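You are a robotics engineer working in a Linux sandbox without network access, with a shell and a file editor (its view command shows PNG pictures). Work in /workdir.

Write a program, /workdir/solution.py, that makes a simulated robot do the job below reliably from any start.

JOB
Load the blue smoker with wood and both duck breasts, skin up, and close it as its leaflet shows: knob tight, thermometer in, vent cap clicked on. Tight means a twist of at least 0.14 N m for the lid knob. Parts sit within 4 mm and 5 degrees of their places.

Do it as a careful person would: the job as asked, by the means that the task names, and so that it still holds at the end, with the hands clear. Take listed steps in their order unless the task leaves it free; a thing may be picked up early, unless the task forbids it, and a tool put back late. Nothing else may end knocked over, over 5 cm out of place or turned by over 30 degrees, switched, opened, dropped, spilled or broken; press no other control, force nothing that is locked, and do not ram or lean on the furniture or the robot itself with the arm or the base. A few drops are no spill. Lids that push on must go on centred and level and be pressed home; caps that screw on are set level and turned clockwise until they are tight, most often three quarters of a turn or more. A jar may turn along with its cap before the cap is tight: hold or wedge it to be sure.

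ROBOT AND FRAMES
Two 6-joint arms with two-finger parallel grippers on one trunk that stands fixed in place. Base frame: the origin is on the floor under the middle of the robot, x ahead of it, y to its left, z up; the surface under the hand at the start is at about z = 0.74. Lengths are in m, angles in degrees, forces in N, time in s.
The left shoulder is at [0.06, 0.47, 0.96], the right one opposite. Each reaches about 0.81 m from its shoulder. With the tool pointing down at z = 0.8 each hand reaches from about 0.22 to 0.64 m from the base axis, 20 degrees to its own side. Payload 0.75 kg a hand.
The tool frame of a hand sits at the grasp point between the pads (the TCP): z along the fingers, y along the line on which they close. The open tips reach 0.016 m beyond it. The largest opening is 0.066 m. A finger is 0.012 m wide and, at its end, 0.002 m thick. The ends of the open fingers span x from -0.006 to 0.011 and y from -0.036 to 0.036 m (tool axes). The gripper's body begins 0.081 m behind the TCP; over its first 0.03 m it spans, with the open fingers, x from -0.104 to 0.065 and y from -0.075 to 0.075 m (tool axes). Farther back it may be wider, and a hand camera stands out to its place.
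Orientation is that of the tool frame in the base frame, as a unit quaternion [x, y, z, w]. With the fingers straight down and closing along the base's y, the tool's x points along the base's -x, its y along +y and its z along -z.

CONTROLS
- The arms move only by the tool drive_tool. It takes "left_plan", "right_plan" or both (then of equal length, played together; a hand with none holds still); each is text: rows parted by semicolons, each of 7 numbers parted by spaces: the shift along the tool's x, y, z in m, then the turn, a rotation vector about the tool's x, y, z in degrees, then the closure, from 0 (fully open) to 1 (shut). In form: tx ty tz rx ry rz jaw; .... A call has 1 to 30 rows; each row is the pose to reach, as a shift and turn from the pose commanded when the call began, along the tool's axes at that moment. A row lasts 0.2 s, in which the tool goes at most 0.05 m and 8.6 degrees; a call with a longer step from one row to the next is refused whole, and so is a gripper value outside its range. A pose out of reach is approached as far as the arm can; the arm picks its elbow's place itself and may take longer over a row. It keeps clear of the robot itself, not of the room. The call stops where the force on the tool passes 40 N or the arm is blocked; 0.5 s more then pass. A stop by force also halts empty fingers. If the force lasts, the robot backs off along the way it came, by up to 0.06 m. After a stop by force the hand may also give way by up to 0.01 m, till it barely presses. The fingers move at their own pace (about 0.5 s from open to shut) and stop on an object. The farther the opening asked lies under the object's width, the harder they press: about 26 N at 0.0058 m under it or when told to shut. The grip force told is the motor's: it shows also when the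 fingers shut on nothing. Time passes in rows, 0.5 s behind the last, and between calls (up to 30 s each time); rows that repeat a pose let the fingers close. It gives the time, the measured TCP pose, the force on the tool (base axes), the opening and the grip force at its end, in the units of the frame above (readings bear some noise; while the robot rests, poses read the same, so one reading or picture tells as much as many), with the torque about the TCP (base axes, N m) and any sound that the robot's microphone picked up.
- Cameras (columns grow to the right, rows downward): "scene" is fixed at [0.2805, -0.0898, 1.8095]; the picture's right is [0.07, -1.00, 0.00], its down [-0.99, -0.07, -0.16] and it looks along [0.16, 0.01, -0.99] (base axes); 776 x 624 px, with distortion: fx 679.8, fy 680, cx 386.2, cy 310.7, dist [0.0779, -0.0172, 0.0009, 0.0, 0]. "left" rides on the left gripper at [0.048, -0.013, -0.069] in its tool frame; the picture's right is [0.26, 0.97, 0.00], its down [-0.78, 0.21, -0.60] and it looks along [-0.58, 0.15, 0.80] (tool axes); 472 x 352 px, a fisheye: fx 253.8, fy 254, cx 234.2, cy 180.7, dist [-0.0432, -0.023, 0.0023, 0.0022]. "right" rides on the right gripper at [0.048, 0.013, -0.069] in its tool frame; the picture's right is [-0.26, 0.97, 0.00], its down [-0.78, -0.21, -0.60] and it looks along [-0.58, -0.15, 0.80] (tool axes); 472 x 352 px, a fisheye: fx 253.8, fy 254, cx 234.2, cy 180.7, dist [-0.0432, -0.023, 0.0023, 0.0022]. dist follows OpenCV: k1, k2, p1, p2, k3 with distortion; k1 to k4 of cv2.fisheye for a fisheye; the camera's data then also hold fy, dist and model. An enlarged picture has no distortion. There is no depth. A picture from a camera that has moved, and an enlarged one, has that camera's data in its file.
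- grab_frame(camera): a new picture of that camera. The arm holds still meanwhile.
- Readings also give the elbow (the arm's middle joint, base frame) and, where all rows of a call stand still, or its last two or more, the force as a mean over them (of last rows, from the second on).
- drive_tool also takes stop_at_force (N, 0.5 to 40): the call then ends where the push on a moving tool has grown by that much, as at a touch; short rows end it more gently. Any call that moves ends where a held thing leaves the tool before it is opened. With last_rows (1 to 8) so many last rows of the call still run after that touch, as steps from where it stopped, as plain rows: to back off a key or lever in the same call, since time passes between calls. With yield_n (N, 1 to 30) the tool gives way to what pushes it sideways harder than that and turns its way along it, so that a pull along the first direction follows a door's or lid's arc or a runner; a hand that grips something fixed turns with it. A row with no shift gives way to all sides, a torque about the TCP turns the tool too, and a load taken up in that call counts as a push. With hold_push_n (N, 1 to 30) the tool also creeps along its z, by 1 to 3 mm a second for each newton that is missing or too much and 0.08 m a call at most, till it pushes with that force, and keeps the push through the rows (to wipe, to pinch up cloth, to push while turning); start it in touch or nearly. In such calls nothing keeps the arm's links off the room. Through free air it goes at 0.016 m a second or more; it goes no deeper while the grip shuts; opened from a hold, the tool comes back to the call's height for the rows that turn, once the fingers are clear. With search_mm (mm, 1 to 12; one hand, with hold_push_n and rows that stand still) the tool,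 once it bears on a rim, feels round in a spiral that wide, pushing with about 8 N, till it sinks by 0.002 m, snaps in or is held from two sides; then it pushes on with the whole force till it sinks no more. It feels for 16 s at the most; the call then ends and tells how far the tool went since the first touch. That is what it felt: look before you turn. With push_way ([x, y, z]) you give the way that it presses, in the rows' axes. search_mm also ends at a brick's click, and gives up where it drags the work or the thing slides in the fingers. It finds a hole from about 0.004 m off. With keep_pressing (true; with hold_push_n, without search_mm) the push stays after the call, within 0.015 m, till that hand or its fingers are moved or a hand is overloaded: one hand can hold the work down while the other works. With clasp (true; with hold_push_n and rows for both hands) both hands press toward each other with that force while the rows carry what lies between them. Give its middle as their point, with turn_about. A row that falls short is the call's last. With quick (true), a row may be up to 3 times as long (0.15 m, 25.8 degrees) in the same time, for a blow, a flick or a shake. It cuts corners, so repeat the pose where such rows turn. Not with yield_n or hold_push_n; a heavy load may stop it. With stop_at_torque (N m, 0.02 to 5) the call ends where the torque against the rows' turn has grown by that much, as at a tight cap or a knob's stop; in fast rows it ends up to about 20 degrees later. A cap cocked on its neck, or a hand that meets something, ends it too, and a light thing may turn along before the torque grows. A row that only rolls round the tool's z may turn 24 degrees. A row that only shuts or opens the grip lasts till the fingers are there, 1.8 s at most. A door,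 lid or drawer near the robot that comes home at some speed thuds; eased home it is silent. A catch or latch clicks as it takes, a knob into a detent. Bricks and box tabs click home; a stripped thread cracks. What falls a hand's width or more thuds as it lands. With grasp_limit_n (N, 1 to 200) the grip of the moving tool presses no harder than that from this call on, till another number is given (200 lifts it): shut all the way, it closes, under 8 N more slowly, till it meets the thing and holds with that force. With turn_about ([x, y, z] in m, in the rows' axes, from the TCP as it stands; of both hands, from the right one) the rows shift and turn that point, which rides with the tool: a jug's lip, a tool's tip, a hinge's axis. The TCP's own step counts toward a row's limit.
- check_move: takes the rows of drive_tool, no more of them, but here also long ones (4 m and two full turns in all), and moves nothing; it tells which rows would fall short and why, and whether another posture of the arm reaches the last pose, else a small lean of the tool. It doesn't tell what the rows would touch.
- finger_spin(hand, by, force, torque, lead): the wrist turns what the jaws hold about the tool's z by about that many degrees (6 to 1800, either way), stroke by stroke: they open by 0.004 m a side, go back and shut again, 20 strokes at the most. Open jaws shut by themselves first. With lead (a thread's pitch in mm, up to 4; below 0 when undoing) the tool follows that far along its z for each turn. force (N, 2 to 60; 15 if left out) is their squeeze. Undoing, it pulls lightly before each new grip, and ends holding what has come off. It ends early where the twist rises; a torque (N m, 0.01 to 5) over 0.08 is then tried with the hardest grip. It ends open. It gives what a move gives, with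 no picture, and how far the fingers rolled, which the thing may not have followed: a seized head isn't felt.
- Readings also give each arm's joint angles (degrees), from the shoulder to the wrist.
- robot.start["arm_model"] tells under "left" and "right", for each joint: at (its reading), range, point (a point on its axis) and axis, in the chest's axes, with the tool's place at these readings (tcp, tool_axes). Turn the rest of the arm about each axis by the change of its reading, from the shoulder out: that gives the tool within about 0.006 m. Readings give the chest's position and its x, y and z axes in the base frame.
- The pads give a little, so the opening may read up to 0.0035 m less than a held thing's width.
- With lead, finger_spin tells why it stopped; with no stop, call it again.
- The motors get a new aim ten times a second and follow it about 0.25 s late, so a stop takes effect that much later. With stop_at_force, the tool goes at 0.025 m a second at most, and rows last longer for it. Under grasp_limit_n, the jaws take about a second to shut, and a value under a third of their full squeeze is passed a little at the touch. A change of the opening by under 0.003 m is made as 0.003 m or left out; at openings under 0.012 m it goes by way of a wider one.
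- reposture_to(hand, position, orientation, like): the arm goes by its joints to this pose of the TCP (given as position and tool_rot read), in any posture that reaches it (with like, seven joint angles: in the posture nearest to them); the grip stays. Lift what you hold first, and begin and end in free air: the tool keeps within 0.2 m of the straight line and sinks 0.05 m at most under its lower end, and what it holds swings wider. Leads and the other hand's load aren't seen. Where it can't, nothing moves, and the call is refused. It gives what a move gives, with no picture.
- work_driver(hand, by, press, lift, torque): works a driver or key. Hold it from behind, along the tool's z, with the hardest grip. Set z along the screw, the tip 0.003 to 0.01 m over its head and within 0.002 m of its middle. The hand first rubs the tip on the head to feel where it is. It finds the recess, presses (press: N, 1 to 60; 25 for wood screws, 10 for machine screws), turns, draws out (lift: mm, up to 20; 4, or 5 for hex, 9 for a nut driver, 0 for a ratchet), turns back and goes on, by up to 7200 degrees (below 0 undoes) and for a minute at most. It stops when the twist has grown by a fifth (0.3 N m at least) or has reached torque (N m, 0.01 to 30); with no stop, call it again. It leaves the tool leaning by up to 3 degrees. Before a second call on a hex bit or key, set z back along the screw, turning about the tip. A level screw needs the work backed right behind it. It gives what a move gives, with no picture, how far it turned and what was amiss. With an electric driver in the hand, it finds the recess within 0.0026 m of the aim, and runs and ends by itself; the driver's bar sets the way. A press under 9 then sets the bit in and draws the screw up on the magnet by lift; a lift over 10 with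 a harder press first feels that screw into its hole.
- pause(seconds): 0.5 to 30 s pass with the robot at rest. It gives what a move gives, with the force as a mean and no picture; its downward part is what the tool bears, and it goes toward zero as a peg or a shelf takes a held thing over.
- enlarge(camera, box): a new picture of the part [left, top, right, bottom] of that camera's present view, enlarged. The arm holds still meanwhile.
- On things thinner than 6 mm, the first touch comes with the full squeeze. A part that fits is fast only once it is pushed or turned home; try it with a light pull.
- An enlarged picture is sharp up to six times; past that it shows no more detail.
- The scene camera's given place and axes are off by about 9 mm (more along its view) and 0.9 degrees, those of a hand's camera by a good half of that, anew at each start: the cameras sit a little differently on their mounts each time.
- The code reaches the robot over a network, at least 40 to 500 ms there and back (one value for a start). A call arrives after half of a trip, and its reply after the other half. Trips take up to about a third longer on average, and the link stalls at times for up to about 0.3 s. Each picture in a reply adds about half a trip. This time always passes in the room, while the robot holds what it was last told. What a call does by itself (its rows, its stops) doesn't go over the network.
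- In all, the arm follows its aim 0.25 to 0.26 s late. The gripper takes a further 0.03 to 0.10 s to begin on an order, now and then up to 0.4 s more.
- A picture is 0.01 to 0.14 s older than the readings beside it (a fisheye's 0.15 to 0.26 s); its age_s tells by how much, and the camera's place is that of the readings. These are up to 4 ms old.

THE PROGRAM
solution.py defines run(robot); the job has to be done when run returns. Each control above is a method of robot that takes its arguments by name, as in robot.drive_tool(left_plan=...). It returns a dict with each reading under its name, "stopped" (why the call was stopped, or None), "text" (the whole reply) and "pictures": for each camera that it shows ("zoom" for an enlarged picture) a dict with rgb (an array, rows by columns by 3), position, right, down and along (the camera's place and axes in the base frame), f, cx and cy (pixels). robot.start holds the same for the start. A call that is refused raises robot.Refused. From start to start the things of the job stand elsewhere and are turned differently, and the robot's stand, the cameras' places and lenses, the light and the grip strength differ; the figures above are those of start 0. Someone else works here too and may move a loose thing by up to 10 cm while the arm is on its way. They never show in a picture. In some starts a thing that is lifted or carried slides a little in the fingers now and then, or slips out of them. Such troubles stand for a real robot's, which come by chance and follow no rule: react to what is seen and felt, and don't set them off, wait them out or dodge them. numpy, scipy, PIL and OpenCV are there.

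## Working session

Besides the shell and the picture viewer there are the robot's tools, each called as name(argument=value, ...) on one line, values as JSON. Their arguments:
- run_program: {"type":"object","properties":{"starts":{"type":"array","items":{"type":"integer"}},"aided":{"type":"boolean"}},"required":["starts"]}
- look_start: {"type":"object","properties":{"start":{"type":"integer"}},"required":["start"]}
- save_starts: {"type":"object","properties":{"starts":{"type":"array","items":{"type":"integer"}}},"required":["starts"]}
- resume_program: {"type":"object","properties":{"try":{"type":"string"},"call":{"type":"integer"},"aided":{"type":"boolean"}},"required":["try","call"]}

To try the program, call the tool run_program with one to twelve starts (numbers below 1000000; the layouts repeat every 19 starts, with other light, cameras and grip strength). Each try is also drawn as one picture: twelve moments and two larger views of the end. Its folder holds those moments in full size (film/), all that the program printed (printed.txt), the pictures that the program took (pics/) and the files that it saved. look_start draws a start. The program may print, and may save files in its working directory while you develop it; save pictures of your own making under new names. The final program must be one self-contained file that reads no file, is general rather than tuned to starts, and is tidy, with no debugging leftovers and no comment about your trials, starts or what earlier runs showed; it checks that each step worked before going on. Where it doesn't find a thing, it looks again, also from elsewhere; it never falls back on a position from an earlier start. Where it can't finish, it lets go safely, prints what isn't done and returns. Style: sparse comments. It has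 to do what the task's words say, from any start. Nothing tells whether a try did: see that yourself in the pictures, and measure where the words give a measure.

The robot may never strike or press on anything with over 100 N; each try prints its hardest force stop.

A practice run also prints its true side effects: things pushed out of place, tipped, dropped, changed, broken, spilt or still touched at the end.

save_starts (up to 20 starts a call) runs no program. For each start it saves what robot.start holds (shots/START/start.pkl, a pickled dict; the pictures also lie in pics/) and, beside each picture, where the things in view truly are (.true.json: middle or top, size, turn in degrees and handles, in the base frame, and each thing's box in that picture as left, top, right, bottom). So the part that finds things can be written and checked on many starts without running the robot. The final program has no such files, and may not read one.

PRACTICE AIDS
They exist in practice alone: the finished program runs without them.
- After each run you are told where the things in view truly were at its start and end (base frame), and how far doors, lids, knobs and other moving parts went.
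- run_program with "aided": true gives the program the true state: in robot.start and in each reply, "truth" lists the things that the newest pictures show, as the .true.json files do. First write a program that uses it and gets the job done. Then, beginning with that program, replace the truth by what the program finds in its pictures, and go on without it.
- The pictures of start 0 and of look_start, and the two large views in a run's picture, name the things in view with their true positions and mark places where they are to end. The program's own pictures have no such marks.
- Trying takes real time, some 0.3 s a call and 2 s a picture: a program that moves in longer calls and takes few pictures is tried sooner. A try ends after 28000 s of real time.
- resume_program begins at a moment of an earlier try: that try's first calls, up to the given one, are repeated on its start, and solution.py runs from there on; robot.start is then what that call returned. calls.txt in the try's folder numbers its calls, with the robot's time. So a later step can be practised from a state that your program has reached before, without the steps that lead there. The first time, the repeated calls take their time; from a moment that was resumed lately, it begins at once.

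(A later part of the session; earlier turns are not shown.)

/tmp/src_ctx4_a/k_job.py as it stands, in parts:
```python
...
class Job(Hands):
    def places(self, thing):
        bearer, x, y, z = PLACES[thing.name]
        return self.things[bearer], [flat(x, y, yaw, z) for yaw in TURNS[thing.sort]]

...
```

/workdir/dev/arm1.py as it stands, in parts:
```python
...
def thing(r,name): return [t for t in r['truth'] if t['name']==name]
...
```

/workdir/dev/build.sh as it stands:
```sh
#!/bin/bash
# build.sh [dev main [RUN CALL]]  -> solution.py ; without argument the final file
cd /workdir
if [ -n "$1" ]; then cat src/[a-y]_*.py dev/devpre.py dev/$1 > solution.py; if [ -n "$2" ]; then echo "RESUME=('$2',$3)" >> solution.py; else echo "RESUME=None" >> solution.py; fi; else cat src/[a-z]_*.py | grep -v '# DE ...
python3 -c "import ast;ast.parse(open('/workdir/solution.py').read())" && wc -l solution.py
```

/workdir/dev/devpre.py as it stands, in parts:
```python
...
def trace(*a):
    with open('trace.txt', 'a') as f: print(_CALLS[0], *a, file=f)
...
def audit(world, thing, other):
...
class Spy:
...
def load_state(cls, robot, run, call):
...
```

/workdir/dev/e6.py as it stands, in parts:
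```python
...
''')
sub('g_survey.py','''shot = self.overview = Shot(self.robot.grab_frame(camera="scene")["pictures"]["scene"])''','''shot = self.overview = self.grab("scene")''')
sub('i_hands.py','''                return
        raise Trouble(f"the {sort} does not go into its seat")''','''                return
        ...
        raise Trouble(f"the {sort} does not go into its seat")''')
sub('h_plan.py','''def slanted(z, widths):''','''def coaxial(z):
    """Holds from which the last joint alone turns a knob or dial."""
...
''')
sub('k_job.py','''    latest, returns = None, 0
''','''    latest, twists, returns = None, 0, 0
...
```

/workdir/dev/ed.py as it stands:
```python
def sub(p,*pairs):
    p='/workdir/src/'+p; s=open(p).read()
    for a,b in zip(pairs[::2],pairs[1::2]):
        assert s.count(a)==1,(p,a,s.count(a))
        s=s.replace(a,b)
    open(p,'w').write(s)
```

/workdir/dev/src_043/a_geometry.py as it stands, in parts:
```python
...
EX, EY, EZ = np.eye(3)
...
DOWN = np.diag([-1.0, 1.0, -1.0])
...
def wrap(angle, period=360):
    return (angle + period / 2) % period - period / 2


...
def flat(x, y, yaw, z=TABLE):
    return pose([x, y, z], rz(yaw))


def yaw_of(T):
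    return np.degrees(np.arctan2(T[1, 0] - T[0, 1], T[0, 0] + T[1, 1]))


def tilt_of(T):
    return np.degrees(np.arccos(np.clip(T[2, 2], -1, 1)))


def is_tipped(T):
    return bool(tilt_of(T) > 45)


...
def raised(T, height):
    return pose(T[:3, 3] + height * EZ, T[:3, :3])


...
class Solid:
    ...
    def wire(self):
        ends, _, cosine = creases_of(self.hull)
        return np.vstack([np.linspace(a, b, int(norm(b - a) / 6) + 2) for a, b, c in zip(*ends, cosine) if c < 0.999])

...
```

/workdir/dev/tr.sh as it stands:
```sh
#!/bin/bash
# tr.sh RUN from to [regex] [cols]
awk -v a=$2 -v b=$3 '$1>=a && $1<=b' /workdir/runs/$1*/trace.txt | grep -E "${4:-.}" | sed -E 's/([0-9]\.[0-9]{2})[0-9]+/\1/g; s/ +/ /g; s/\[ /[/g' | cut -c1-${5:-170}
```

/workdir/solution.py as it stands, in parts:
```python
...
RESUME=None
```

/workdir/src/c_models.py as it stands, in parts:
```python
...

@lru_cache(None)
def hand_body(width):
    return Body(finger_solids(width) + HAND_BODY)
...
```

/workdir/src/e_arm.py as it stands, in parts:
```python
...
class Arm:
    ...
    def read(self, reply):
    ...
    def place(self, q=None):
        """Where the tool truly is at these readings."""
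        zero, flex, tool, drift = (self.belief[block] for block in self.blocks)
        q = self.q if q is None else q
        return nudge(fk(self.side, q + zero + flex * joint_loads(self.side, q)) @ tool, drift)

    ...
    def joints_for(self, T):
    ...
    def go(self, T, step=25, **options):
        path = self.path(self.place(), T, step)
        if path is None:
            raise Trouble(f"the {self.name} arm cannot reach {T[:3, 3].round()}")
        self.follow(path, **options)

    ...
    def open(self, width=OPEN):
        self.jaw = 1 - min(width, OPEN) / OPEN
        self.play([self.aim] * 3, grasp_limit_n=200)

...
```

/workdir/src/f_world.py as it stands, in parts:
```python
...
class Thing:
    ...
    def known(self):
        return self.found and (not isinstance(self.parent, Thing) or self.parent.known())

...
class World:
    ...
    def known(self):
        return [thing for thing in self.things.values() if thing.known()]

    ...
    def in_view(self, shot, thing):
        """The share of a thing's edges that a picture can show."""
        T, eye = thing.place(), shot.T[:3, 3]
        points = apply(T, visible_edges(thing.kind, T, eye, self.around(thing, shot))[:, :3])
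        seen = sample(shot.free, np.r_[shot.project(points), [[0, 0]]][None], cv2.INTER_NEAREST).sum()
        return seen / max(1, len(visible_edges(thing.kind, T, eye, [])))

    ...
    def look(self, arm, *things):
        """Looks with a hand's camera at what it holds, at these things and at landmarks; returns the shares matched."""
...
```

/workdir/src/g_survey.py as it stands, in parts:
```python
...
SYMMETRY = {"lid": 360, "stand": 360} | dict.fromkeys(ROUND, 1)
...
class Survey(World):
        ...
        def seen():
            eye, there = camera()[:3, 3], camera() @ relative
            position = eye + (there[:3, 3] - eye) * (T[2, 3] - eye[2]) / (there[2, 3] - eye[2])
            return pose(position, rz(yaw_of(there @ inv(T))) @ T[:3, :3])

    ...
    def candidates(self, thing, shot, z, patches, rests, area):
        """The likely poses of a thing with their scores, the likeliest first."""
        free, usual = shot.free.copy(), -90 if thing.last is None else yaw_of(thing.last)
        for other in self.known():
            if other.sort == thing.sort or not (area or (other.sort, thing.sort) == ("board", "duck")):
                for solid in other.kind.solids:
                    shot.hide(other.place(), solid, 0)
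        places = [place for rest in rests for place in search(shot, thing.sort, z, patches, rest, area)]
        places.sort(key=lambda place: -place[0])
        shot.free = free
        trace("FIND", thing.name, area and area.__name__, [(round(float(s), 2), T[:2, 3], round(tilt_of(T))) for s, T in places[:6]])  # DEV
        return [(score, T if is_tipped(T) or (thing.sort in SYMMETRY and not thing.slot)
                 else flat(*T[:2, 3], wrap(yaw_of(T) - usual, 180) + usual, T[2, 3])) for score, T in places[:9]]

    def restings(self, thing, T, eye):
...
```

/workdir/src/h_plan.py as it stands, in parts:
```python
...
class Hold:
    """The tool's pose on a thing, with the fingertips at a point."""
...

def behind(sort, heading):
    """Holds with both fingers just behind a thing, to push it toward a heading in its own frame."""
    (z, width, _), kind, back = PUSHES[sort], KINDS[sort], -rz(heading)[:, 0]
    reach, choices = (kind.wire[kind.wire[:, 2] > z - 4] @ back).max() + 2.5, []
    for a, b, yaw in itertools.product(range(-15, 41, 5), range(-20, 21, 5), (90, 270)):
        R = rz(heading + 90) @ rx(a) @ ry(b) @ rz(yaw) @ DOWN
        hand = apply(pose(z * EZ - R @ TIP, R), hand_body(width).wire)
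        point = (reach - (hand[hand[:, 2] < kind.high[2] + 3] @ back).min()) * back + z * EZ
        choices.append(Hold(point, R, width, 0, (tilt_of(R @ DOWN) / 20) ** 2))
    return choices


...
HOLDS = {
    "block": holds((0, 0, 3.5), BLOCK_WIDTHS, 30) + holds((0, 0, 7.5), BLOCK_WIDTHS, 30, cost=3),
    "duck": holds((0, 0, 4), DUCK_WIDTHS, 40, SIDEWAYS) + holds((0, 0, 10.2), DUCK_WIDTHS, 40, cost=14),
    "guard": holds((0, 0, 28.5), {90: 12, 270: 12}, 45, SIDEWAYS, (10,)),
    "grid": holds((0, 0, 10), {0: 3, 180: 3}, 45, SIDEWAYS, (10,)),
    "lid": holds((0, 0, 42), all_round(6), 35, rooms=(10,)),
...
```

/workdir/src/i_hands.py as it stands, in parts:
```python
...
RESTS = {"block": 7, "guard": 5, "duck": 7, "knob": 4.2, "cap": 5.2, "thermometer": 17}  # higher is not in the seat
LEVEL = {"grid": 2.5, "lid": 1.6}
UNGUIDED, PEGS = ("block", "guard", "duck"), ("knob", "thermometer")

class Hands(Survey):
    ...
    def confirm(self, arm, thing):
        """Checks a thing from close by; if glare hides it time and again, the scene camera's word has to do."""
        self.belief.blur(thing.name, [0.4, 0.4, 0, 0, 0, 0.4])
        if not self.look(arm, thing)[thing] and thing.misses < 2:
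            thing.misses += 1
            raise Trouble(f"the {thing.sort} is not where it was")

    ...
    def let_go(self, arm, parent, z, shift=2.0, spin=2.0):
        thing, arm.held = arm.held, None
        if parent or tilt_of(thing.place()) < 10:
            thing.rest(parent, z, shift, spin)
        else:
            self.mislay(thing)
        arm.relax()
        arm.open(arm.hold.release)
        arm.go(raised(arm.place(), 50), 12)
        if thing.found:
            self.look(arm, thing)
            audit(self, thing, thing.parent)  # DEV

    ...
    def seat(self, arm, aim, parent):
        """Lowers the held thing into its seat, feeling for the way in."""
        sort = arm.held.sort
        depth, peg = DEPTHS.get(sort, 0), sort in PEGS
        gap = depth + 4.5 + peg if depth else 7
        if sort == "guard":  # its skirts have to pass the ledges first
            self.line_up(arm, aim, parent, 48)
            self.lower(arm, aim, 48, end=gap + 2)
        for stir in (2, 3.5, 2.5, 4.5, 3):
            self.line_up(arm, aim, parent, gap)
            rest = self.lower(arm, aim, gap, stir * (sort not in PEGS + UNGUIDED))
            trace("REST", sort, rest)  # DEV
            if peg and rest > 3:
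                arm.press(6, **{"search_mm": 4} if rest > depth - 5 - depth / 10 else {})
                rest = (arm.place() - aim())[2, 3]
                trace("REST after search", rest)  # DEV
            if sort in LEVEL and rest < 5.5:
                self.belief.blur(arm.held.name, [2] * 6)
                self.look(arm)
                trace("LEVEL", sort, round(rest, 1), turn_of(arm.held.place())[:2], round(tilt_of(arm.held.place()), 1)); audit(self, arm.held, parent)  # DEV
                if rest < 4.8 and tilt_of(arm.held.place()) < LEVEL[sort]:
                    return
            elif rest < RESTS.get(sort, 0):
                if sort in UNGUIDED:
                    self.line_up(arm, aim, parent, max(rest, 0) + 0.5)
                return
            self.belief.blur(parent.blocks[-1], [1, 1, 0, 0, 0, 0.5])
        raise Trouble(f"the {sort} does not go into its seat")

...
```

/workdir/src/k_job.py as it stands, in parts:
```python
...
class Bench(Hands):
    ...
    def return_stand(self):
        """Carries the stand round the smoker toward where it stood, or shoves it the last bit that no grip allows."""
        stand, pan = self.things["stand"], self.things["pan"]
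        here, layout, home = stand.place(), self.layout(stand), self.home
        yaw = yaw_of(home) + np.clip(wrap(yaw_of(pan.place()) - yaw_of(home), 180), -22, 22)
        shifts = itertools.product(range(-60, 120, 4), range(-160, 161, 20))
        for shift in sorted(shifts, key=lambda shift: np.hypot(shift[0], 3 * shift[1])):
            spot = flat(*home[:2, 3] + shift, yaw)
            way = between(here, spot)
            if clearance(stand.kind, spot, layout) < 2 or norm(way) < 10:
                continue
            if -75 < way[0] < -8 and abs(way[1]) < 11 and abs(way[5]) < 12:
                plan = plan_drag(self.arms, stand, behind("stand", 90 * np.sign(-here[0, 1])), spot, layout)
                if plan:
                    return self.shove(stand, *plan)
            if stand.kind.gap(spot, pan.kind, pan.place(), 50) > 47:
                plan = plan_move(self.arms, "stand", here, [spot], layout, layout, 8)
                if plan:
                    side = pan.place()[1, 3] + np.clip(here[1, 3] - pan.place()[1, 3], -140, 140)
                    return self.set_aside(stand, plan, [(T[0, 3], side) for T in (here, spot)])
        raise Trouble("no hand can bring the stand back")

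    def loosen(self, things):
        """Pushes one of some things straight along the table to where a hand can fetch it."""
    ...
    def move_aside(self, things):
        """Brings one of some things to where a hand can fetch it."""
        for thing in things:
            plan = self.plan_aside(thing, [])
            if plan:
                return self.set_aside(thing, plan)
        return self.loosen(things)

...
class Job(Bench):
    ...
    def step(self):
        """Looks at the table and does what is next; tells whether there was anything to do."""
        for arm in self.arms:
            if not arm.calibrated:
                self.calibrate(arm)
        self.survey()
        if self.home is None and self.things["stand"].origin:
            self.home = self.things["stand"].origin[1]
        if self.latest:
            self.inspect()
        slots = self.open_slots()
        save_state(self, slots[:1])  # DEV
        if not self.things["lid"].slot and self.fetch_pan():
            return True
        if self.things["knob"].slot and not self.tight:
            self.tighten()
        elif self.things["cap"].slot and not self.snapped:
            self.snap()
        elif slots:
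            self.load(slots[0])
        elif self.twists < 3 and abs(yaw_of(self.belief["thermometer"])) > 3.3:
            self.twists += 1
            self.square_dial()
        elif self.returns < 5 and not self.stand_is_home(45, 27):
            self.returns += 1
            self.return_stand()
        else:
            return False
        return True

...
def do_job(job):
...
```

```bash
cd /workdir/dev; for s in 127 128 135; do echo == $s; grep "!!!" ../runs/044_start$s/trace.txt | cut -c1-140; done; n=$(grep "cannot reach" ../runs/044_start128/trace.txt | head -1 | cut -d' ' -f1); ./tr.sh 044_start128 $((n-10)) $((n+12)) "GRASP|look|!!!|SURVEY|jump|play" 170 | head -40; n=$(grep "its seat" ../runs/044_start135/trace.txt | head -1 | cut -d' ' -f1); ./tr.sh 044_start135 $((n-110)) $((n+90)) "GRASP|!!!|REST|LEVEL|stirred|AUDIT lid" 150 | head -70
```

```text
== 127
579 !!! the left arm stopped: stopped in row 29 (left hand): the held thing left the tool; the commanded pose is now the measured one 
807 !!! the left arm cannot reach [378. -11. 915.] 
== 128
782 !!! the left arm cannot reach [379.  -7. 917.] 
== 135
626 !!! the lid does not go into its seat 
772 look left #236 at [378.2 -6.6 905.4] q [-56.4 52.1 36.8 1.6 91.1 139.2]
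773 play left 4 dev [-0.1 0.1 0.6 -0. -0.4 0.2] F [3.1 -6.7 5.5] w 34.4 {} 
774 play left 5 dev [0.2 1. -0.2 -0.1 0.4 -0.1] F [-15.7 24.4 -4.2] w 34.4 {} 
775 play left 4 dev [0.1 0.2 0.4 -0.2 -0.3 0.4] F [0.9 -0.7 4.4] w 34.4 {} 
776 play left 3 dev [0.2 0.6 0.1 -0.3 0.4 0.4] F [-7.7 12.5 0.6] w 34.4 {} 
777 play left 4 dev [0.1 0.4 0.2 -0.2 0. 0.4] F [1.7 -0.8 4.8] w 34.4 {} 
778 play left 5 dev [-0.1 0.9 -0.3 -0. 0.5 0.3] F [-11.8 16.8 -0.3] w 34.4 {} 
779 play left 4 dev [0.2 0.8 -0.2 -0.3 0.2 0.3] F [2.6 -4.7 4.2] w 34.4 {} 
780 play left 3 dev [0.2 0.7 -0. -0.2 0.2 0.3] F [6.3 -9.8 4.9] w 34.4 {} 
781 play left 3 dev [-0. 1.8 0.2 0.1 0.3 -0. ] F [-12.3 17.6 -4.8] w 34.4 {} 
782 play left 3 dev [-0.1 1.8 -0. 0.1 0.4 -0. ] F [-10.7 16.3 -5.2] w 43.3 {'grasp_limit_n': 200} 
782 !!! the left arm cannot reach [379. -7. 917.] 
783 play left 6 dev [-0.1 3.4 -0.7 0.1 0.2 -0.1] F [14.8 -23. -1.2] w 43.3 {} 
784 jump left [20. 200. 1030.] q [-98.3 -15.3 112.3 1.3 83.1 -7.6] miss [0.1 0.4 -0.2 -0.1 0. 0.1] 
785 SURVEY #237
787 GRASP thermometer right (-75, 0, 8) [381.4 -6.1 809.2]
788 jump right [373. -15.1 956.2] q [57.2 44.2 41.7 -2.6 90.7 -138.3] miss [-0.1 0.1 -0.2 0.3 0.3 -0.1] 
789 play right 3 dev [0.1 0.5 0.4 -0.2 0.1 0.1] F [-6.1 -9.5 0.1] w 65.9 {'grasp_limit_n': 200} 
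790 look right #240 at [373.6 -15.3 956.8] q [57.1 44.4 41.3 -2.6 91. -138.4]
791 play right 6 dev [0. 0.4 0.7 -0.1 0.4 -0.2] F [-14.4 -22.5 -3.7] w 51.9 {} 
792 look right #241 at [379.4 -6.5 921.8] q [57.1 48. 41.3 -2.3 87.5 -138. ]
793 play right 6 dev [0. 0.3 0.2 0.1 -0.1 -0.3] F [2.7 4.6 5.1] w 51.9 {} 
794 look right #242 at [379.9 -6.9 887.2] q [57.1 48.4 47.2 -2.4 81.1 -137.7]
517 REST duck -1.11
530 GRASP lid left (120, 15, 10) [600.8 252.1 739.9]
542 AUDIT lid vs world err [0.2 -2.4 -0.1] yaw 0.2 tilt est 0.0 true 0 
550 AUDIT lid vs pan err [0.3 0.6 -0.1] yaw -0.6 tilt est 0.3 true 1 true rel [3. -2.1 76. ] yaw 0.0
551 AUDIT lid vs pan err [0.3 0. 0.5] yaw -0.0 tilt est 0.5 true 1 true rel [3. -2.1 76. ] yaw 0.0
553 AUDIT lid vs pan err [-0.1 0.9 0.6] yaw -0.2 tilt est 0.6 true 0 true rel [0. 0. 77.] yaw 0.0
554 AUDIT lid vs pan err [-1.3 1.1 1.1] yaw -0.0 tilt est 0.8 true 0 true rel [0. 0. 77.] yaw 0.0
557 AUDIT lid vs pan err [-0.8 0.3 1.2] yaw -0.1 tilt est 0.4 true 0 true rel [0. 1. 64.] yaw 0.0
558 AUDIT lid vs pan err [-1.2 0.6 1.4] yaw 0.0 tilt est 0.6 true 0 true rel [0. 1. 64.] yaw 0.0
562 AUDIT lid vs pan err [-1.2 0.6 1.2] yaw -0.2 tilt est 0.7 true 1 true rel [2. 2. 68.] yaw 0.0
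563 AUDIT lid vs pan err [0.2 0.1 1.1] yaw -0.1 tilt est 0.7 true 1 true rel [2. 2. 68.] yaw 0.0
567 AUDIT lid vs pan err [-0.1 0.2 0.2] yaw 0.2 tilt est 1.9 true 0 true rel [0. 2. 64.] yaw 0.0
568 AUDIT lid vs pan err [-2. 0.7 0.3] yaw -0.0 tilt est 1.8 true 0 true rel [0. 2. 64.] yaw 0.0
570 stirred to 0.5 miss [1.2 -0.7 -0.4 -0.5 -0.5 0.1]
572 REST lid 0.78
573 LEVEL lid 0.8 [-1. 1.5] 1.6
573 AUDIT lid vs pan err [-1.6 0.1 0.4] yaw -0.1 tilt est 1.6 true 0 true rel [1. 1. 55.] yaw 0.0
576 AUDIT lid vs pan err [-1.6 0.2 0. ] yaw -0.9 tilt est 0.8 true 1 true rel [0. 2. 66.] yaw 1.0
577 AUDIT lid vs pan err [-2.4 0.3 0.1] yaw -0.9 tilt est 1.0 true 1 true rel [0. 2. 66.] yaw 1.0
579 AUDIT lid vs pan err [-2.2 -0.2 0.4] yaw -0.2 tilt est 0.5 true 1 true rel [0.1 3. 66. ] yaw 0.0
580 AUDIT lid vs pan err [-1.9 0. 0.2] yaw 0.1 tilt est 0.8 true 1 true rel [0.1 3. 66. ] yaw 0.0
582 stirred to 0.5 miss [1.4 0.1 0.6 -0.6 -0.7 0.4]
584 REST lid -0.09
585 LEVEL lid -0.1 [-0.1 1.9] 1.7
585 AUDIT lid vs pan err [-2.5 -0.3 0.1] yaw -0.6 tilt est 1.7 true 0 true rel [1. 1. 55.] yaw 0.0
590 AUDIT lid vs pan err [-2.4 -0.6 0. ] yaw -0.4 tilt est 0.8 true 2 true rel [0. 2. 67.] yaw 0.0
591 AUDIT lid vs pan err [-1.3 0.1 0.5] yaw 0.1 tilt est 0.9 true 2 true rel [0. 2. 67.] yaw 0.0
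593 stirred to 0.5 miss [0.4 0.3 0.2 0.1 -0.1 0.1]
595 REST lid 0.31
596 LEVEL lid 0.3 [-2. 1.7] 2.3
596 AUDIT lid vs pan err [-0.9 0.3 0.3] yaw 0.5 tilt est 2.3 true 0 true rel [0. 1. 55.] yaw 0.0
601 AUDIT lid vs pan err [-1.8 -0.6 -1.1] yaw -0.7 tilt est 1.6 true 3 true rel [0. 1. 67.] yaw 1.0
602 AUDIT lid vs pan err [-1.7 -0.4 -0.5] yaw -1.0 tilt est 1.3 true 3 true rel [0. 1. 67.] yaw 1.0
606 AUDIT lid vs pan err [-1.4 -0.5 -0.6] yaw -0.7 tilt est 1.3 true 4 true rel [-1. 1. 68.] yaw 1.0
607 AUDIT lid vs pan err [-1.7 -1. -0.6] yaw -0.9 tilt est 1.4 true 4 true rel [-1. 1. 68.] yaw 1.0
611 AUDIT lid vs pan err [-1.9 -0.7 -0.7] yaw -0.6 tilt est 0.7 true 3 true rel [-2. 2. 65.] yaw 1.0
612 AUDIT lid vs pan err [-2.5 -1.1 -0.9] yaw -1.0 tilt est 0.8 true 3 true rel [-2. 2. 65.] yaw 1.0
614 stirred to 0.5 miss [0.4 0.8 -0.8 0.8 0.6 -0.1]
616 REST lid 0.77
617 LEVEL lid 0.8 [-2.4 0.9] 2.3
617 AUDIT lid vs pan err [-1.2 -0.8 0.1] yaw -0.3 tilt est 2.3 true 1 true rel [0. 1. 57.] yaw 0.0
620 AUDIT lid vs pan err [-1.2 -0.5 0.6] yaw -0.1 tilt est 0.1 true 2 true rel [0. 2. 67.] yaw 0.0
621 AUDIT lid vs pan err [-1.4 0.4 0.9] yaw 0.0 tilt est 0.3 true 2 true rel [0. 2. 67.] yaw 0.0
623 stirred to 0.5 miss [0.4 -0.2 -0.5 -0.2 -0.2 -0.1]
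625 REST lid 0.93
626 LEVEL lid 0.9 [-1.6 1.4] 1.9
626 AUDIT lid vs pan err [-0.1 -0.4 1.4] yaw 0.2 tilt est 1.9 true 0 true rel [1. -0. 55.] yaw 0.0
626 !!! the lid does not go into its seat 
634 AUDIT lid vs world err [0.2 -0.5 -1.9] yaw -0.7 tilt est 1.3 true 3 
643 AUDIT lid vs world err [-0.1 -0.7 -0.1] yaw -0.3 tilt est 0.0 true 0 
647 GRASP lid left (-60, 15, 10) [600.9 250.3 739.9]
658 AUDIT lid vs world err [-0. -0.1 -0.1] yaw -0.0 tilt est 0.0 true 0 
666 AUDIT lid vs pan err [0.3 0.6 0.1] yaw -0.3 tilt est 0.4 true 0 true rel [1. 1. 78.] yaw 0.0
667 AUDIT lid vs pan err [0.5 0.1 0.2] yaw -0.1 tilt est 0.3 true 0 true rel [1. 1. 78.] yaw 0.0
672 AUDIT lid vs pan err [0. 0.2 -0.4] yaw 0.0 tilt est 0.5 true 1 true rel [1. -0. 69.] yaw 0.0
673 AUDIT lid vs pan err [-0.4 -0.3 -0.5] yaw 0.0 tilt est 0.6 true 1 true rel [1. -0. 69.] yaw 0.0
676 AUDIT lid vs pan err [-1. 0.1 -0.6] yaw 0.1 tilt est 0.4 true 1 true rel [0. 1. 66.] yaw 0.0
677 AUDIT lid vs pan err [-1.1 0.8 -0.4] yaw 0.1 tilt est 0.5 true 1 true rel [0. 1. 66.] yaw 0.0
681 AUDIT lid vs pan err [0.1 0.4 -0.4] yaw -0.2 tilt est 0.8 true 1 true rel [1. -0. 66.] yaw 0.0
682 AUDIT lid vs pan err [-0.2 0.6 -0. ] yaw 0.0 tilt est 0.8 true 1 true rel [1. -0. 66.] yaw 0.0
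684 stirred to 0.5 miss [0.2 -0.1 0.2 0. -0.2 0.1]
686 REST lid -0.15
687 LEVEL lid -0.2 [-0.3 -0.2] 0.3
687 AUDIT lid vs pan err [-0.4 0.5 -0.6] yaw -0.6 tilt est 0.3 true 0 true rel [1. 1. 55.] yaw 0.0
691 AUDIT lid vs pan err [0. -0.1 0.1] yaw -0.6 tilt est 0.3 true 0 true rel [1. 1. 55.] yaw 0.0
694 GRASP knob right (0, 0, 8) [297.3 -284.6 740. ]
```

```bash
cd /workdir/dev; python3 - <<'E'
import glob,re
num=lambda s:[float(x) for x in re.findall(r'-?\d+\.?\d*',s)]
out={}
for d in sorted(glob.glob('/workdir/runs/0[34]*/trace.txt')):
    L=open(d).read().split('\n')
    for a,b in zip(L,L[1:]):
        if ' LEVEL ' in a and 'true rel' in b:
            s=a.split()[2]; v=num(a)[1:]; z=num(b.split('true rel')[1])[2]; t=num(b.split(' true ')[1])[0]
            seat={'lid':55,'grid':46.5}[s]
            out.setdefault((s,z-seat<1.6 and t<1.5),[]).append('%.1f/%.1f'%(v[0],v[-1])+('' if z-seat<1.6 and t<1.5 else '(z%.0f,t%d)'%(z-seat,t)))
for k,v in sorted(out.items()): print(k,len(v),' '.join(sorted(v,key=lambda x:float(x.split('/')[0]))))
E
```

```text
('grid', False) 2 2.5/13.5(z2,t14) 3.2/13.2(z2,t14)
('grid', True) 36 -1.3/0.3 -0.4/0.3 -0.2/0.4 -0.2/0.4 -0.1/0.8 0.1/0.4 0.2/0.4 0.3/0.6 0.3/0.5 0.3/0.5 0.3/0.2 0.4/0.5 0.4/0.4 0.5/0.2 0.7/0.2 0.8/0.1 0.8/0.2 0.8/0.3 0.9/0.1 0.9/0.5 0.9/0.5 0.9/0.2 1.0/0.2 1.1/0.1 1.1/0.2 1.2/0.2 1.2/0.3 1.2/0.2 1.3/0.1 1.3/0.4 1.3/0.3 1.4/0.7 1.4/0.2 1.6/0.3 1.9/0.4 3.8/0.2
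('lid', False) 2 0.8/2.3(z2,t1) 5.2/0.5(z5,t0)
('lid', True) 38 -1.8/1.1 -1.4/0.2 -1.2/0.2 -1.2/0.9 -1.1/0.7 -1.0/0.5 -1.0/0.4 -0.6/0.5 -0.5/0.2 -0.5/0.2 -0.5/0.5 -0.3/0.7 -0.3/0.4 -0.2/0.5 -0.2/0.4 -0.2/0.3 -0.1/1.7 -0.0/0.7 -0.0/0.5 -0.0/0.4 -0.0/0.5 0.1/0.7 0.1/1.0 0.2/0.8 0.2/0.2 0.3/2.3 0.5/0.3 0.7/0.4 0.7/1.2 0.8/0.3 0.8/1.6 0.9/0.7 0.9/0.5 0.9/1.9 1.1/0.5 1.2/0.6 1.4/1.5 1.6/0.7
```

```bash
cd /workdir/dev; python3 - <<'E'
from ed import sub
sub('h_plan.py',
'''def behind(sort, heading):''','''@lru_cache(None)
def behind(sort, heading):''',
'''    reach, choices = (kind.wire[kind.wire[:, 2] > z - 4] @ back).max() + 2.5, []
    for a, b, yaw in itertools.product(range(-15, 41, 5), range(-20, 21, 5), (90, 270)):
''','''    rear, choices = (kind.wire[kind.wire[:, 2] > z - 4] @ back).max() + 2.5, []
    for a, b, yaw in itertools.product(range(-15, 41 if sort == "grid" else 31, 5), range(-20, 21, 5), (90, 270)):
''',
'''        point = (reach - (hand[hand[:, 2] < kind.high[2] + 3] @ back).min()) * back + z * EZ
        choices.append(Hold(point, R, width, 0, (tilt_of(R @ DOWN) / 20) ** 2))
''','''        overhang = -(hand[hand[:, 2] < kind.high[2] + 3] @ back).min()
        if overhang < 40:
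            choices.append(Hold((rear + overhang) * back + z * EZ, R, width, 0, (tilt_of(R @ DOWN) / 20) ** 2))
''')
sub('g_survey.py',
'''        return [(score, T if is_tipped(T) or (thing.sort in SYMMETRY and not thing.slot)
                 else flat(*T[:2, 3], wrap(yaw_of(T) - usual, 180) + usual, T[2, 3])) for score, T in places[:9]]
''','''        sided = thing.sort in SYMMETRY and not thing.slot and (thing.sort != "stand" or thing.last is None)
        return [(score, T if sided or is_tipped(T) else flat(*T[:2, 3], wrap(yaw_of(T) - usual, 180) + usual, T[2, 3]))
                for score, T in places[:9]]
''')
sub('i_hands.py',
'''LEVEL = {"grid": 2.5, "lid": 1.6}
''','''LEVEL = {"grid": 3.5, "lid": 2.6}  # the most tilt in the seat
''',
'''tilt_of(arm.held.place()) < LEVEL[sort]:''','''tilt_of(arm.held.place()) < LEVEL[sort] - 0.4 * rest:''',
'''        if not self.look(arm, thing)[thing] and thing.misses < 2:
''','''        if not self.look(arm, thing)[thing] and thing.misses < 2 and self.in_view(self.shot, thing) > 0.1:
''',
'''        arm.go(raised(arm.place(), 50), 12)
        if thing.found:''','''        ways = [raised(arm.place(), height) for height in (50, 35, 20)]
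        arm.go(next((T for T in ways if arm.joints_for(T) is not None), ways[-1]), 12)
        if thing.found:''')
sub('k_job.py','self.returns < 5','self.returns < 7',
'''behind("stand", 90 * np.sign(-here[0, 1]))''','''behind("stand", 90 if here[0, 1] < 0 else 270)''')
s=open('/workdir/src/a_geometry.py').read().rstrip('\n')+'\n'; open('/workdir/src/a_geometry.py','w').write(s)
E
python3 - <<'E'
from lib import *
for s,h in (('stand',90),('grid',270),('duck',0),('knob',0),('block',0)):
    c=behind(s,h); print(s,len(c),max(norm(x.point[:2]) for x in c).round(),min(norm(x.point[:2]) for x in c).round())
E
(python3 t30.py 0 > o1.txt 2>&1 &); python3 t30.py 1 > o2.txt 2>&1; sleep 5; cat o1.txt o2.txt | cut -c1-150 | grep -i "grid\|fail"; (python3 dry.py 0 1 2 3 4 5 6 7 8 9 > o1.txt 2>&1 &) ; python3 dry.py 10 11 12 13 14 15 16 17 18 > o2.txt; sleep 25; cat o1.txt o2.txt | sed -E 's/^([0-9]+) .* th:[^ ]*/\1/'
```

```text
stand 178 60.0 29.0
grid 203 40.0 9.0
duck 180 89.0 62.0
knob 180 48.0 25.0
block 180 43.0 23.0
6 grid 0 0s ['**grid>(617,-93)**', 'shove grid r(94, 41, 0)(577,-94)', 'gr:r(30, 10)47/98']
14 grid 1 0s ['**grid>(619,-73)**', 'shove grid r(96, 40, 0)(579,-73)', 'gr:r(35, 10)46/104']
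9 grid 2 0s ['**grid>(618,-58)**', 'shove grid r(96, 40, 0)(578,-59)', 'gr:r(45, 10)47/110']
0 stand>r(180,20,8)(474,-138,-90)c1 shove stand r(-90,5,0)(426,-138) home [-36.   0.  20.]
1 stand>r(180,10,8)(472,-78,-90)c1 shove stand r(-89,18,0)(428,-78) home [-28.   0.   5.]
2 stand>r(0,10,8)(484,-84,-82)c0 shove stand r(91,21,0)(432,-84) home [-16.   0.  22.]
3 stand>r(0,5,8)(472,-89,-90)c0 home [-36.   0. -17.]
4 stand>r(180,15,8)(472,-71,-90)c1 home [-40.   0.   5.]
5 stand>r(0,20,8)(477,7,-90)c6 shove stand l(87,25,0)(451,7) home [-26.   0.  13.]
6 stand>l(0,35,8)(494,24,-107)c5 shove stand l(86,32,0)(457,24) home [-43.   0. -22.]
7 stand>r(0,10,8)(482,-39,-90)c8 shove stand r(92,22,0)(445,-39) home [-19.   0.   0.]
8 stand>r(180,0,8)(471,-176,-90)c0 home [-24.   0.  -7.]
9 stand>l(180,10,8)(472,64,-90)c0 home [-40.   0.   4.]
10 stand>l(0,10,8)(472,49,-90)c2 shove stand l(-91,18,0)(428,49) home [-44.   0. -14.]
11 stand>r(0,15,8)(479,-32,-90)c5 shove stand r(92,22,0)(449,-32) home [-22.   0.  -2.]
12 stand>l(180,20,8)(472,22,-90)c2 home [-16.   0.  -3.]
13 stand>l(180,10,8)(479,58,-82)c1 shove stand l(-91,18,0)(427,58) home [-12.   0.  22.]
14 stand>l(180,10,8)(475,62,-83)c1 shove stand l(-91,18,0)(427,62) home [-28.   0.  22.]
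15 stand>r(180,15,8)(473,-82,-90)c1 home [-12.   0. -17.]
16 stand>l(0,25,8)(472,22,-90)c5 shove stand l(88,22,0)(443,22) home [-27.   0.  -8.]
17 stand>r(0,0,8)(476,-64,-90)c7 home [-40.   0.  -9.]
18 stand>r(180,0,8)(488,-162,-104)c1 shove stand r(-90,5,0)(436,-162) home [-44.   0. -22.]
```

```bash
cd /workdir/dev; cat main_d.py; echo ------; cat main_x.py; echo ------; cat main_r.py; grep -h "STATE" ../runs/044_start131/trace.txt | cut -c1-60 | tr '\n' ';'; for r in 127 132; do grep -B30 "left the tool" ../runs/044_start$r/trace.txt | grep "AUDIT" | tail -1;  grep -A200 "!!! .*left the tool" ../runs/044_start$r/trace.txt | grep "MERIT\|GRASP" | head -3; done
```

```text
# forced drops: {sort: (index of the lift of that sort, share of the way)}
PLANS = [
 {'block': (1, .5), 'duck': (0, .5), 'knob': (0, .4), 'cap': (0, .3), 'thermometer': (0, .3)},
 {'stand': (0, .5), 'guard': (1, .5), 'grid': (0, .5), 'lid': (0, .4)},
 {'knob': (0, .8), 'cap': (0, .8), 'thermometer': (0, .8)},
 {'duck': (1, .8), 'knob': (0, .15), 'cap': (0, .55), 'thermometer': (0, .55)},
]
class Dropper(Job):
    def carry(s, arm, goal, margin):
        sort = arm.held.sort; n = s.lifts[sort] = s.lifts.get(sort, -1) + 1
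        if sort not in s.plan or s.plan[sort][0] != n: return super().carry(arm, goal, margin)
        go = arm.go
        def cut(T, step=25, **k):
            if step != 20: return go(T, step, **k)
            path = arm.path(arm.place(), T, step); arm.follow(path[:max(1, int(len(path) * s.plan[sort][1]))])
            trace('FORCED DROP', sort, arm.held.place()[:3, 3]); arm.open(arm.hold.release); arm.shut(200); raise Stopped('forced drop of the ' + sort)
        arm.go = cut
        try: super().carry(arm, goal, margin)
        finally: del arm.go
def run(robot):
    robot=Spy(robot); trace('cwd', os.getcwd())
    j=_JOB[0]=load_state(Dropper,robot,*RESUME) if RESUME else Dropper(robot)
    m = re.search(r'start(\d+)', os.getcwd()); k = int(m.group(1)) if m else int(j.arms[0].q[0] * 10)
    j.lifts = {}; j.plan = PLANS[k % len(PLANS)]; trace('PLAN', j.plan)
    do_job(j); trace('END real',round(time.time()-_T0),'cpu',round(time.process_time()))
------

def run(robot):
    robot=Spy(robot); j=_JOB[0]=Job(robot)
    for a in j.arms: j.calibrate(a)
    j.survey(); r0=j.room.copy(); j.explore(); r1=j.beyond.copy(); j.survey()
    pickle.dump((r0,r1,j.room),open('room.pkl','wb'))
------

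def run(robot):
    robot=Spy(robot)
    j=_JOB[0]=load_state(Job,robot,*RESUME)
    for n in LOSE: j.things[n].lose()
    do_job(j); trace('END real',round(time.time()-_T0),'cpu',round(time.process_time()))
28 STATE [('block', 'pan', 56, 3.3)];63 STATE [('block', 'pan', 56, 3.3)];93 STATE [('block', 'pan', 56, 3.3)];107 STATE [('block', 'pan', 56, 3.3)];134 STATE [('block', 'pan', 56, 3.3)];163 STATE [('block', 'pan', 56, 3.3)];193 STATE [('block', 'pan', 56, 3.3)];225 STATE [('block', 'pan', 56, 3.3)];248 STATE [('block', 'pan', 56, 3.3)];274 STATE [('block', 'pan', 56, 3.3)];295 STATE [('block', 'pan', 56, 3.3)];317 STATE [('block', 'pan', 56, 3.3)];355 STATE [('block', 'pan', 0, 3.3)];394 STATE [('block', 'pan', -56, 3.3)];432 STATE [('guard', 'pan', 0, 3.3)];482 STATE [('grid', 'pan', 0, 46.5)];522 STATE [('duck', 'pan', 46.6, 49.5)];570 STATE [('duck', 'pan', -46.6, 49.5)];615 STATE [('lid', 'pan', 0, 55)];655 STATE [('knob', 'lid', 0, 44)];684 STATE [('cap', 'lid', -70.1, 41.5)];733 STATE [('cap', 'lid', -70.1, 41.5)];766 STATE [('thermometer', 'lid', 83.3, 14)];784 STATE [('thermometer', 'lid', 83.3, 14)];821 STATE [];855 STATE [];574   AUDIT lid vs world err [-1.7 -4.   0.2] yaw -0.4 tilt est 0.1 true 0 
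589 MERIT lid 0.51 0.33
591 GRASP lid left (165, 0, 10) [356.6  38.5 787.7]
592   AUDIT lid vs world err [ 2.8 -0.6  0.1] yaw 0.1 tilt est 0.0 true 0 
601 MERIT lid 0.8 0.33
602 GRASP lid left (30, 30, 10) [593.2 165.6 740.1]
640 GRASP knob right (0, 0, 8) [ 332.6 -439.5  739.9]
```

```bash
cd /workdir/dev; cat > main_x.py <<'E'

class Tester(Job):
    def load(s, slot):
        sort = slot[0]; n = s.seen[sort] = s.seen.get(sort, -1) + 1
        parts = [t for t in s.known() if t.sort == sort and not t.slot]
        if sort in ('grid', 'knob') and n == 0 or sort == 'duck' and n == 1:
            if sort == 'duck': parts.sort(key=lambda t: t.place()[2, 3])
            trace('TEST loosen', parts[0].name, parts[0].place()[:3, 3]); s.loosen(parts[:1]); trace('TEST after', parts[0].place()[:3, 3]); audit(s, parts[0], None); return
        if sort == 'duck' and n == 0: return s.move_aside(parts)
        if sort == 'duck' and n == 2:
            for h in HOLDS['duck']: h.cost += -14 if h.point[2] > 10 else 14
        super().load(slot)
def run(robot):
    robot=Spy(robot)
    j=_JOB[0]=load_state(Tester,robot,*RESUME); j.seen = {}
    do_job(j); trace('END real',round(time.time()-_T0),'cpu',round(time.process_time()))
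E
./build.sh main_x.py 044_start131 482
```

```text
2398 solution.py
```

resume_program(try="044_start131", call=482, aided=true)

```text
start 131: the program ran to its end; ended at 728 s after 27 calls; force stops 0; side effects: none; picture: runs/045_start131/film.png
truly, at the start (base frame, m): smoker pan middle [0.608, 0.077, 0.771], turned -90.0 degrees; cherry wood block middle [0.365, -0.125, 0.748], turned 10.0 degrees; cherry wood block middle [0.309, -0.303, 0.748], turned -113.0 degrees; cherry wood block middle [0.444, -0.169, 0.748], turned 41.0 degrees; drip guard middle [0.611, -0.098, 0.758], turned -81.0 degrees; wire smoker grid middle [0.616, -0.251, 0.755], turned 91.0 degrees; cured duck breast middle [0.358, 0.196, 0.761], turned -93.0 degrees; cured duck breast middle [0.356, 0.052, 0.761], turned -89.0 degrees; smoker lid middle [0.593, 0.253, 0.766], turned -99.0 degrees; lid thermometer middle [0.439, -0.046, 0.772], turned -99.0 degrees; lid knob middle [0.38, -0.258, 0.754], turned 130.0 degrees; vent cap middle [0.433, -0.086, 0.788], turned 81.0 degrees; thermometer stand middle [0.436, -0.064, 0.76], turned -99.0 degrees; narrow meat board middle [0.357, 0.124, 0.744], turned -91.0 degrees; smoked duck chunk middle [0.449, -0.374, 0.762], turned 99.0 degrees; smoked duck chunk middle [0.523, -0.374, 0.762], turned 90.0 degrees
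truly, at the end (base frame, m): smoker pan middle [0.295, -0.105, 0.771], turned -89.0 degrees; cherry wood block middle [0.348, -0.103, 0.752], turned 92.0 degrees; cherry wood block middle [0.238, -0.106, 0.752], turned -88.0 degrees; cherry wood block middle [0.296, -0.104, 0.752], turned 90.0 degrees; drip guard middle [0.295, -0.104, 0.762], turned -89.0 degrees; wire smoker grid middle [0.651, -0.251, 0.755], turned 97.0 degrees; cured duck breast middle [0.358, 0.196, 0.761], turned -93.0 degrees; cured duck breast middle [0.356, 0.052, 0.761], turned -89.0 degrees; smoker lid middle [0.593, 0.253, 0.766], turned -99.0 degrees; lid thermometer middle [0.27, 0.057, 0.772], turned -89.0 degrees; lid knob middle [0.38, -0.258, 0.754], turned 130.0 degrees; vent cap middle [0.27, 0.017, 0.788], turned 91.0 degrees; thermometer stand middle [0.27, 0.039, 0.76], turned -89.0 degrees; narrow meat board middle [0.357, 0.124, 0.744], turned -91.0 degrees
Setback: no hand can move the grid.
Setback: no hand can move the grid.
Setback: no hand can move the grid.
Setback: no hand can move the grid.
Setback: no hand can move the grid.
Setback: no hand can move the grid.
Not done: put in the grid, put in the duck, put in the duck, put in the lid, put in the knob, put in the cap, put in the thermometer, tighten the knob, click the cap on, put the stand back.
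```

```bash
cd /workdir/dev; ./tr.sh 045 480 600 "GRASP|TEST|look|fit grid|AUDIT|!!!|SURVEY|MERIT|play" 150 | head -50; cat ls.py
```

```text
483 SURVEY #1
483 fit grid BAD 0.95 274 [0.5 0. -0.7 0. 0. 0. ] sd [1. 0.4 1.7 0.1 0.1 0.1]
484 AUDIT guard vs pan err [0.6 0.2 -0.1] yaw 0.0 tilt est 0.3 true 0 true rel [-1. 0. 3.5] yaw 0.0
484 TEST loosen grid [616.1 -259. 740.4]
484 GRASP grid right (93, 25, 0) [616.1 -259. 740.4]
486 play right 3 dev [0.1 0.5 0.7 -0.1 0.1 0. ] F [-18.4 -5.1 -1.5] w 65.7 {'grasp_limit_n': 200} 
487 look right #3 at [603. -264.5 914.7] q [16.2 35.7 68.7 19. 56.2 4.2]
487 fit grid ok 0.8 161 [-0.4 -0.4 0. -0. 0. -0. ] sd [1.4 1.4 1.2 0.3 0.3 0.3]
488 play right 9 dev [0.1 0.4 -0.1 -0.4 0.1 0.3] F [6.1 1.4 5. ] w 24.3 {} 
489 look right #4 at [602.3 -265.4 827.9] q [16.2 42.1 74.6 22.1 44.7 -0.9]
489 fit grid ok 0.94 152 [0.3 -0.2 0.4 -0. -0.1 0. ] sd [1. 0.9 0.9 0.2 0.3 0.5]
489 fit grid ok 0.84 137 [0.4 -0.3 0.6 -0. -0.2 -0.1] sd [1. 0.9 0.9 0.2 0.3 0.5]
489 fit grid ok 0.66 118 [0.6 -0.2 0.4 -0. -0. 0. ] sd [1. 0.9 0.9 0.2 0.3 0.5]
490 play right 4 dev [0.1 0.3 -0. -0.3 0.3 0.3] F [6. 1.4 4.7] w 24.3 {} 
491 look right #5 at [601.8 -265. 796.3] q [16.2 45.2 75.4 23.8 41.1 -3.2]
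491 fit grid ok 0.85 123 [-0.1 -0.1 0.2 -0. -0. -0. ] sd [0.8 0.7 0.7 0.2 0.2 0.5]
491 fit grid ok 0.81 114 [0.1 -0.2 0.3 -0. -0.1 -0.1] sd [0.8 0.7 0.7 0.2 0.2 0.5]
491 fit grid ok 0.6 99 [-0.1 -0.1 0.1 -0. -0. 0. ] sd [0.8 0.7 0.7 0.2 0.2 0.5]
492 play right 8 dev [0.1 0.4 -0. -0.4 0.3 0.1] F [1.9 0. 5.1] w 24.3 {} 
493 play right 19 dev [0.1 0.4 1.1 -0.2 0. -0.1] F [-19.9 -4.5 4.7] w 24.3 {} 
494 play right 17 dev [0.1 2.9 0.9 0. -0.1 -0.1] F [-0.5 0.6 -7.6] w 24.3 {} 
495 look right #6 at [640.3 -266.3 862.8] q [15. 47.3 57.5 19.2 56.6 3.3]
495 fit grid ok 0.91 168 [-4.4 -1.1 0.2 0. -0. 6.7] sd [3.2 3.4 1.1 0.3 0.3 5. ]
495 fit grid ok 0.87 152 [7.4 -1.1 0.4 0. -0.1 6.7] sd [3.2 3.4 1.1 0.3 0.3 5. ]
495 fit grid ok 0.74 149 [-4.1 0.5 -0. 0. 0. 6.8] sd [3.2 3.4 1.1 0.3 0.3 5. ]
495 TEST after [652.2 -260.1 740.5]
495 AUDIT grid vs world err [1.2 -9.1 0.5] yaw -0.4 tilt est 0.1 true 0 
496 play right 6 dev [0.1 2.9 0.8 0. 0. -0. ] F [-2.7 -1. -9.2] w 24.3 {} 
498 SURVEY #7
498 fit grid BAD 0.93 271 [0.3 0.4 -0.6 0. 0. 0. ] sd [1.4 1.2 1.7 0.2 0.2 0.4]
499 AUDIT guard vs pan err [0.6 0.2 -0.2] yaw 0.0 tilt est 0.4 true 0 true rel [-1. 0. 3.5] yaw 0.0
499 !!! no hand can move the grid 
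500 SURVEY #9
500 fit grid BAD 0.94 273 [0.3 0.4 -0.6 0. 0. 0.1] sd [1.4 1.2 1.7 0.2 0.2 0.4]
501 AUDIT guard vs pan err [0.6 0.2 -0.2] yaw 0.0 tilt est 0.4 true 0 true rel [-1. 0. 3.5] yaw 0.0
501 !!! no hand can move the grid 
502 SURVEY #11
502 fit grid BAD 0.94 274 [0.3 0.4 -0.6 0. 0. 0. ] sd [1.4 1.2 1.7 0.2 0.2 0.4]
503 AUDIT guard vs pan err [0.6 0.2 -0.2] yaw 0.0 tilt est 0.4 true 0 true rel [-1. 0. 3.5] yaw 0.0
503 !!! no hand can move the grid 
504 SURVEY #13
504 fit grid BAD 0.94 273 [0.3 0.4 -0.6 0. 0. 0.1] sd [1.4 1.2 1.7 0.2 0.2 0.4]
505 AUDIT guard vs pan err [0.6 0.3 -0.3] yaw 0.0 tilt est 0.4 true 0 true rel [-1. 0. 3.5] yaw 0.0
505 !!! no hand can move the grid 
506 SURVEY #15
506 fit grid BAD 0.95 276 [0.3 0.4 -0.6 0. 0. 0. ] sd [1.4 1.2 1.7 0.2 0.2 0.4]
507 AUDIT guard vs pan err [0.6 0.2 -0.3] yaw 0.0 tilt est 0.5 true 0 true rel [-1. 0. 3.5] yaw 0.0
507 !!! no hand can move the grid 
508 SURVEY #17
508 fit grid BAD 0.94 274 [0.3 0.4 -0.6 0. 0. 0. ] sd [1.4 1.2 1.7 0.2 0.2 0.4]
from lib import *
class RR: pass
def loaded(run,call,cls=Job):
    r=RR(); r.start=pickle.load(open('/workdir/shots/0/start.pkl','rb')); return load_state(cls,r,run,call)
```

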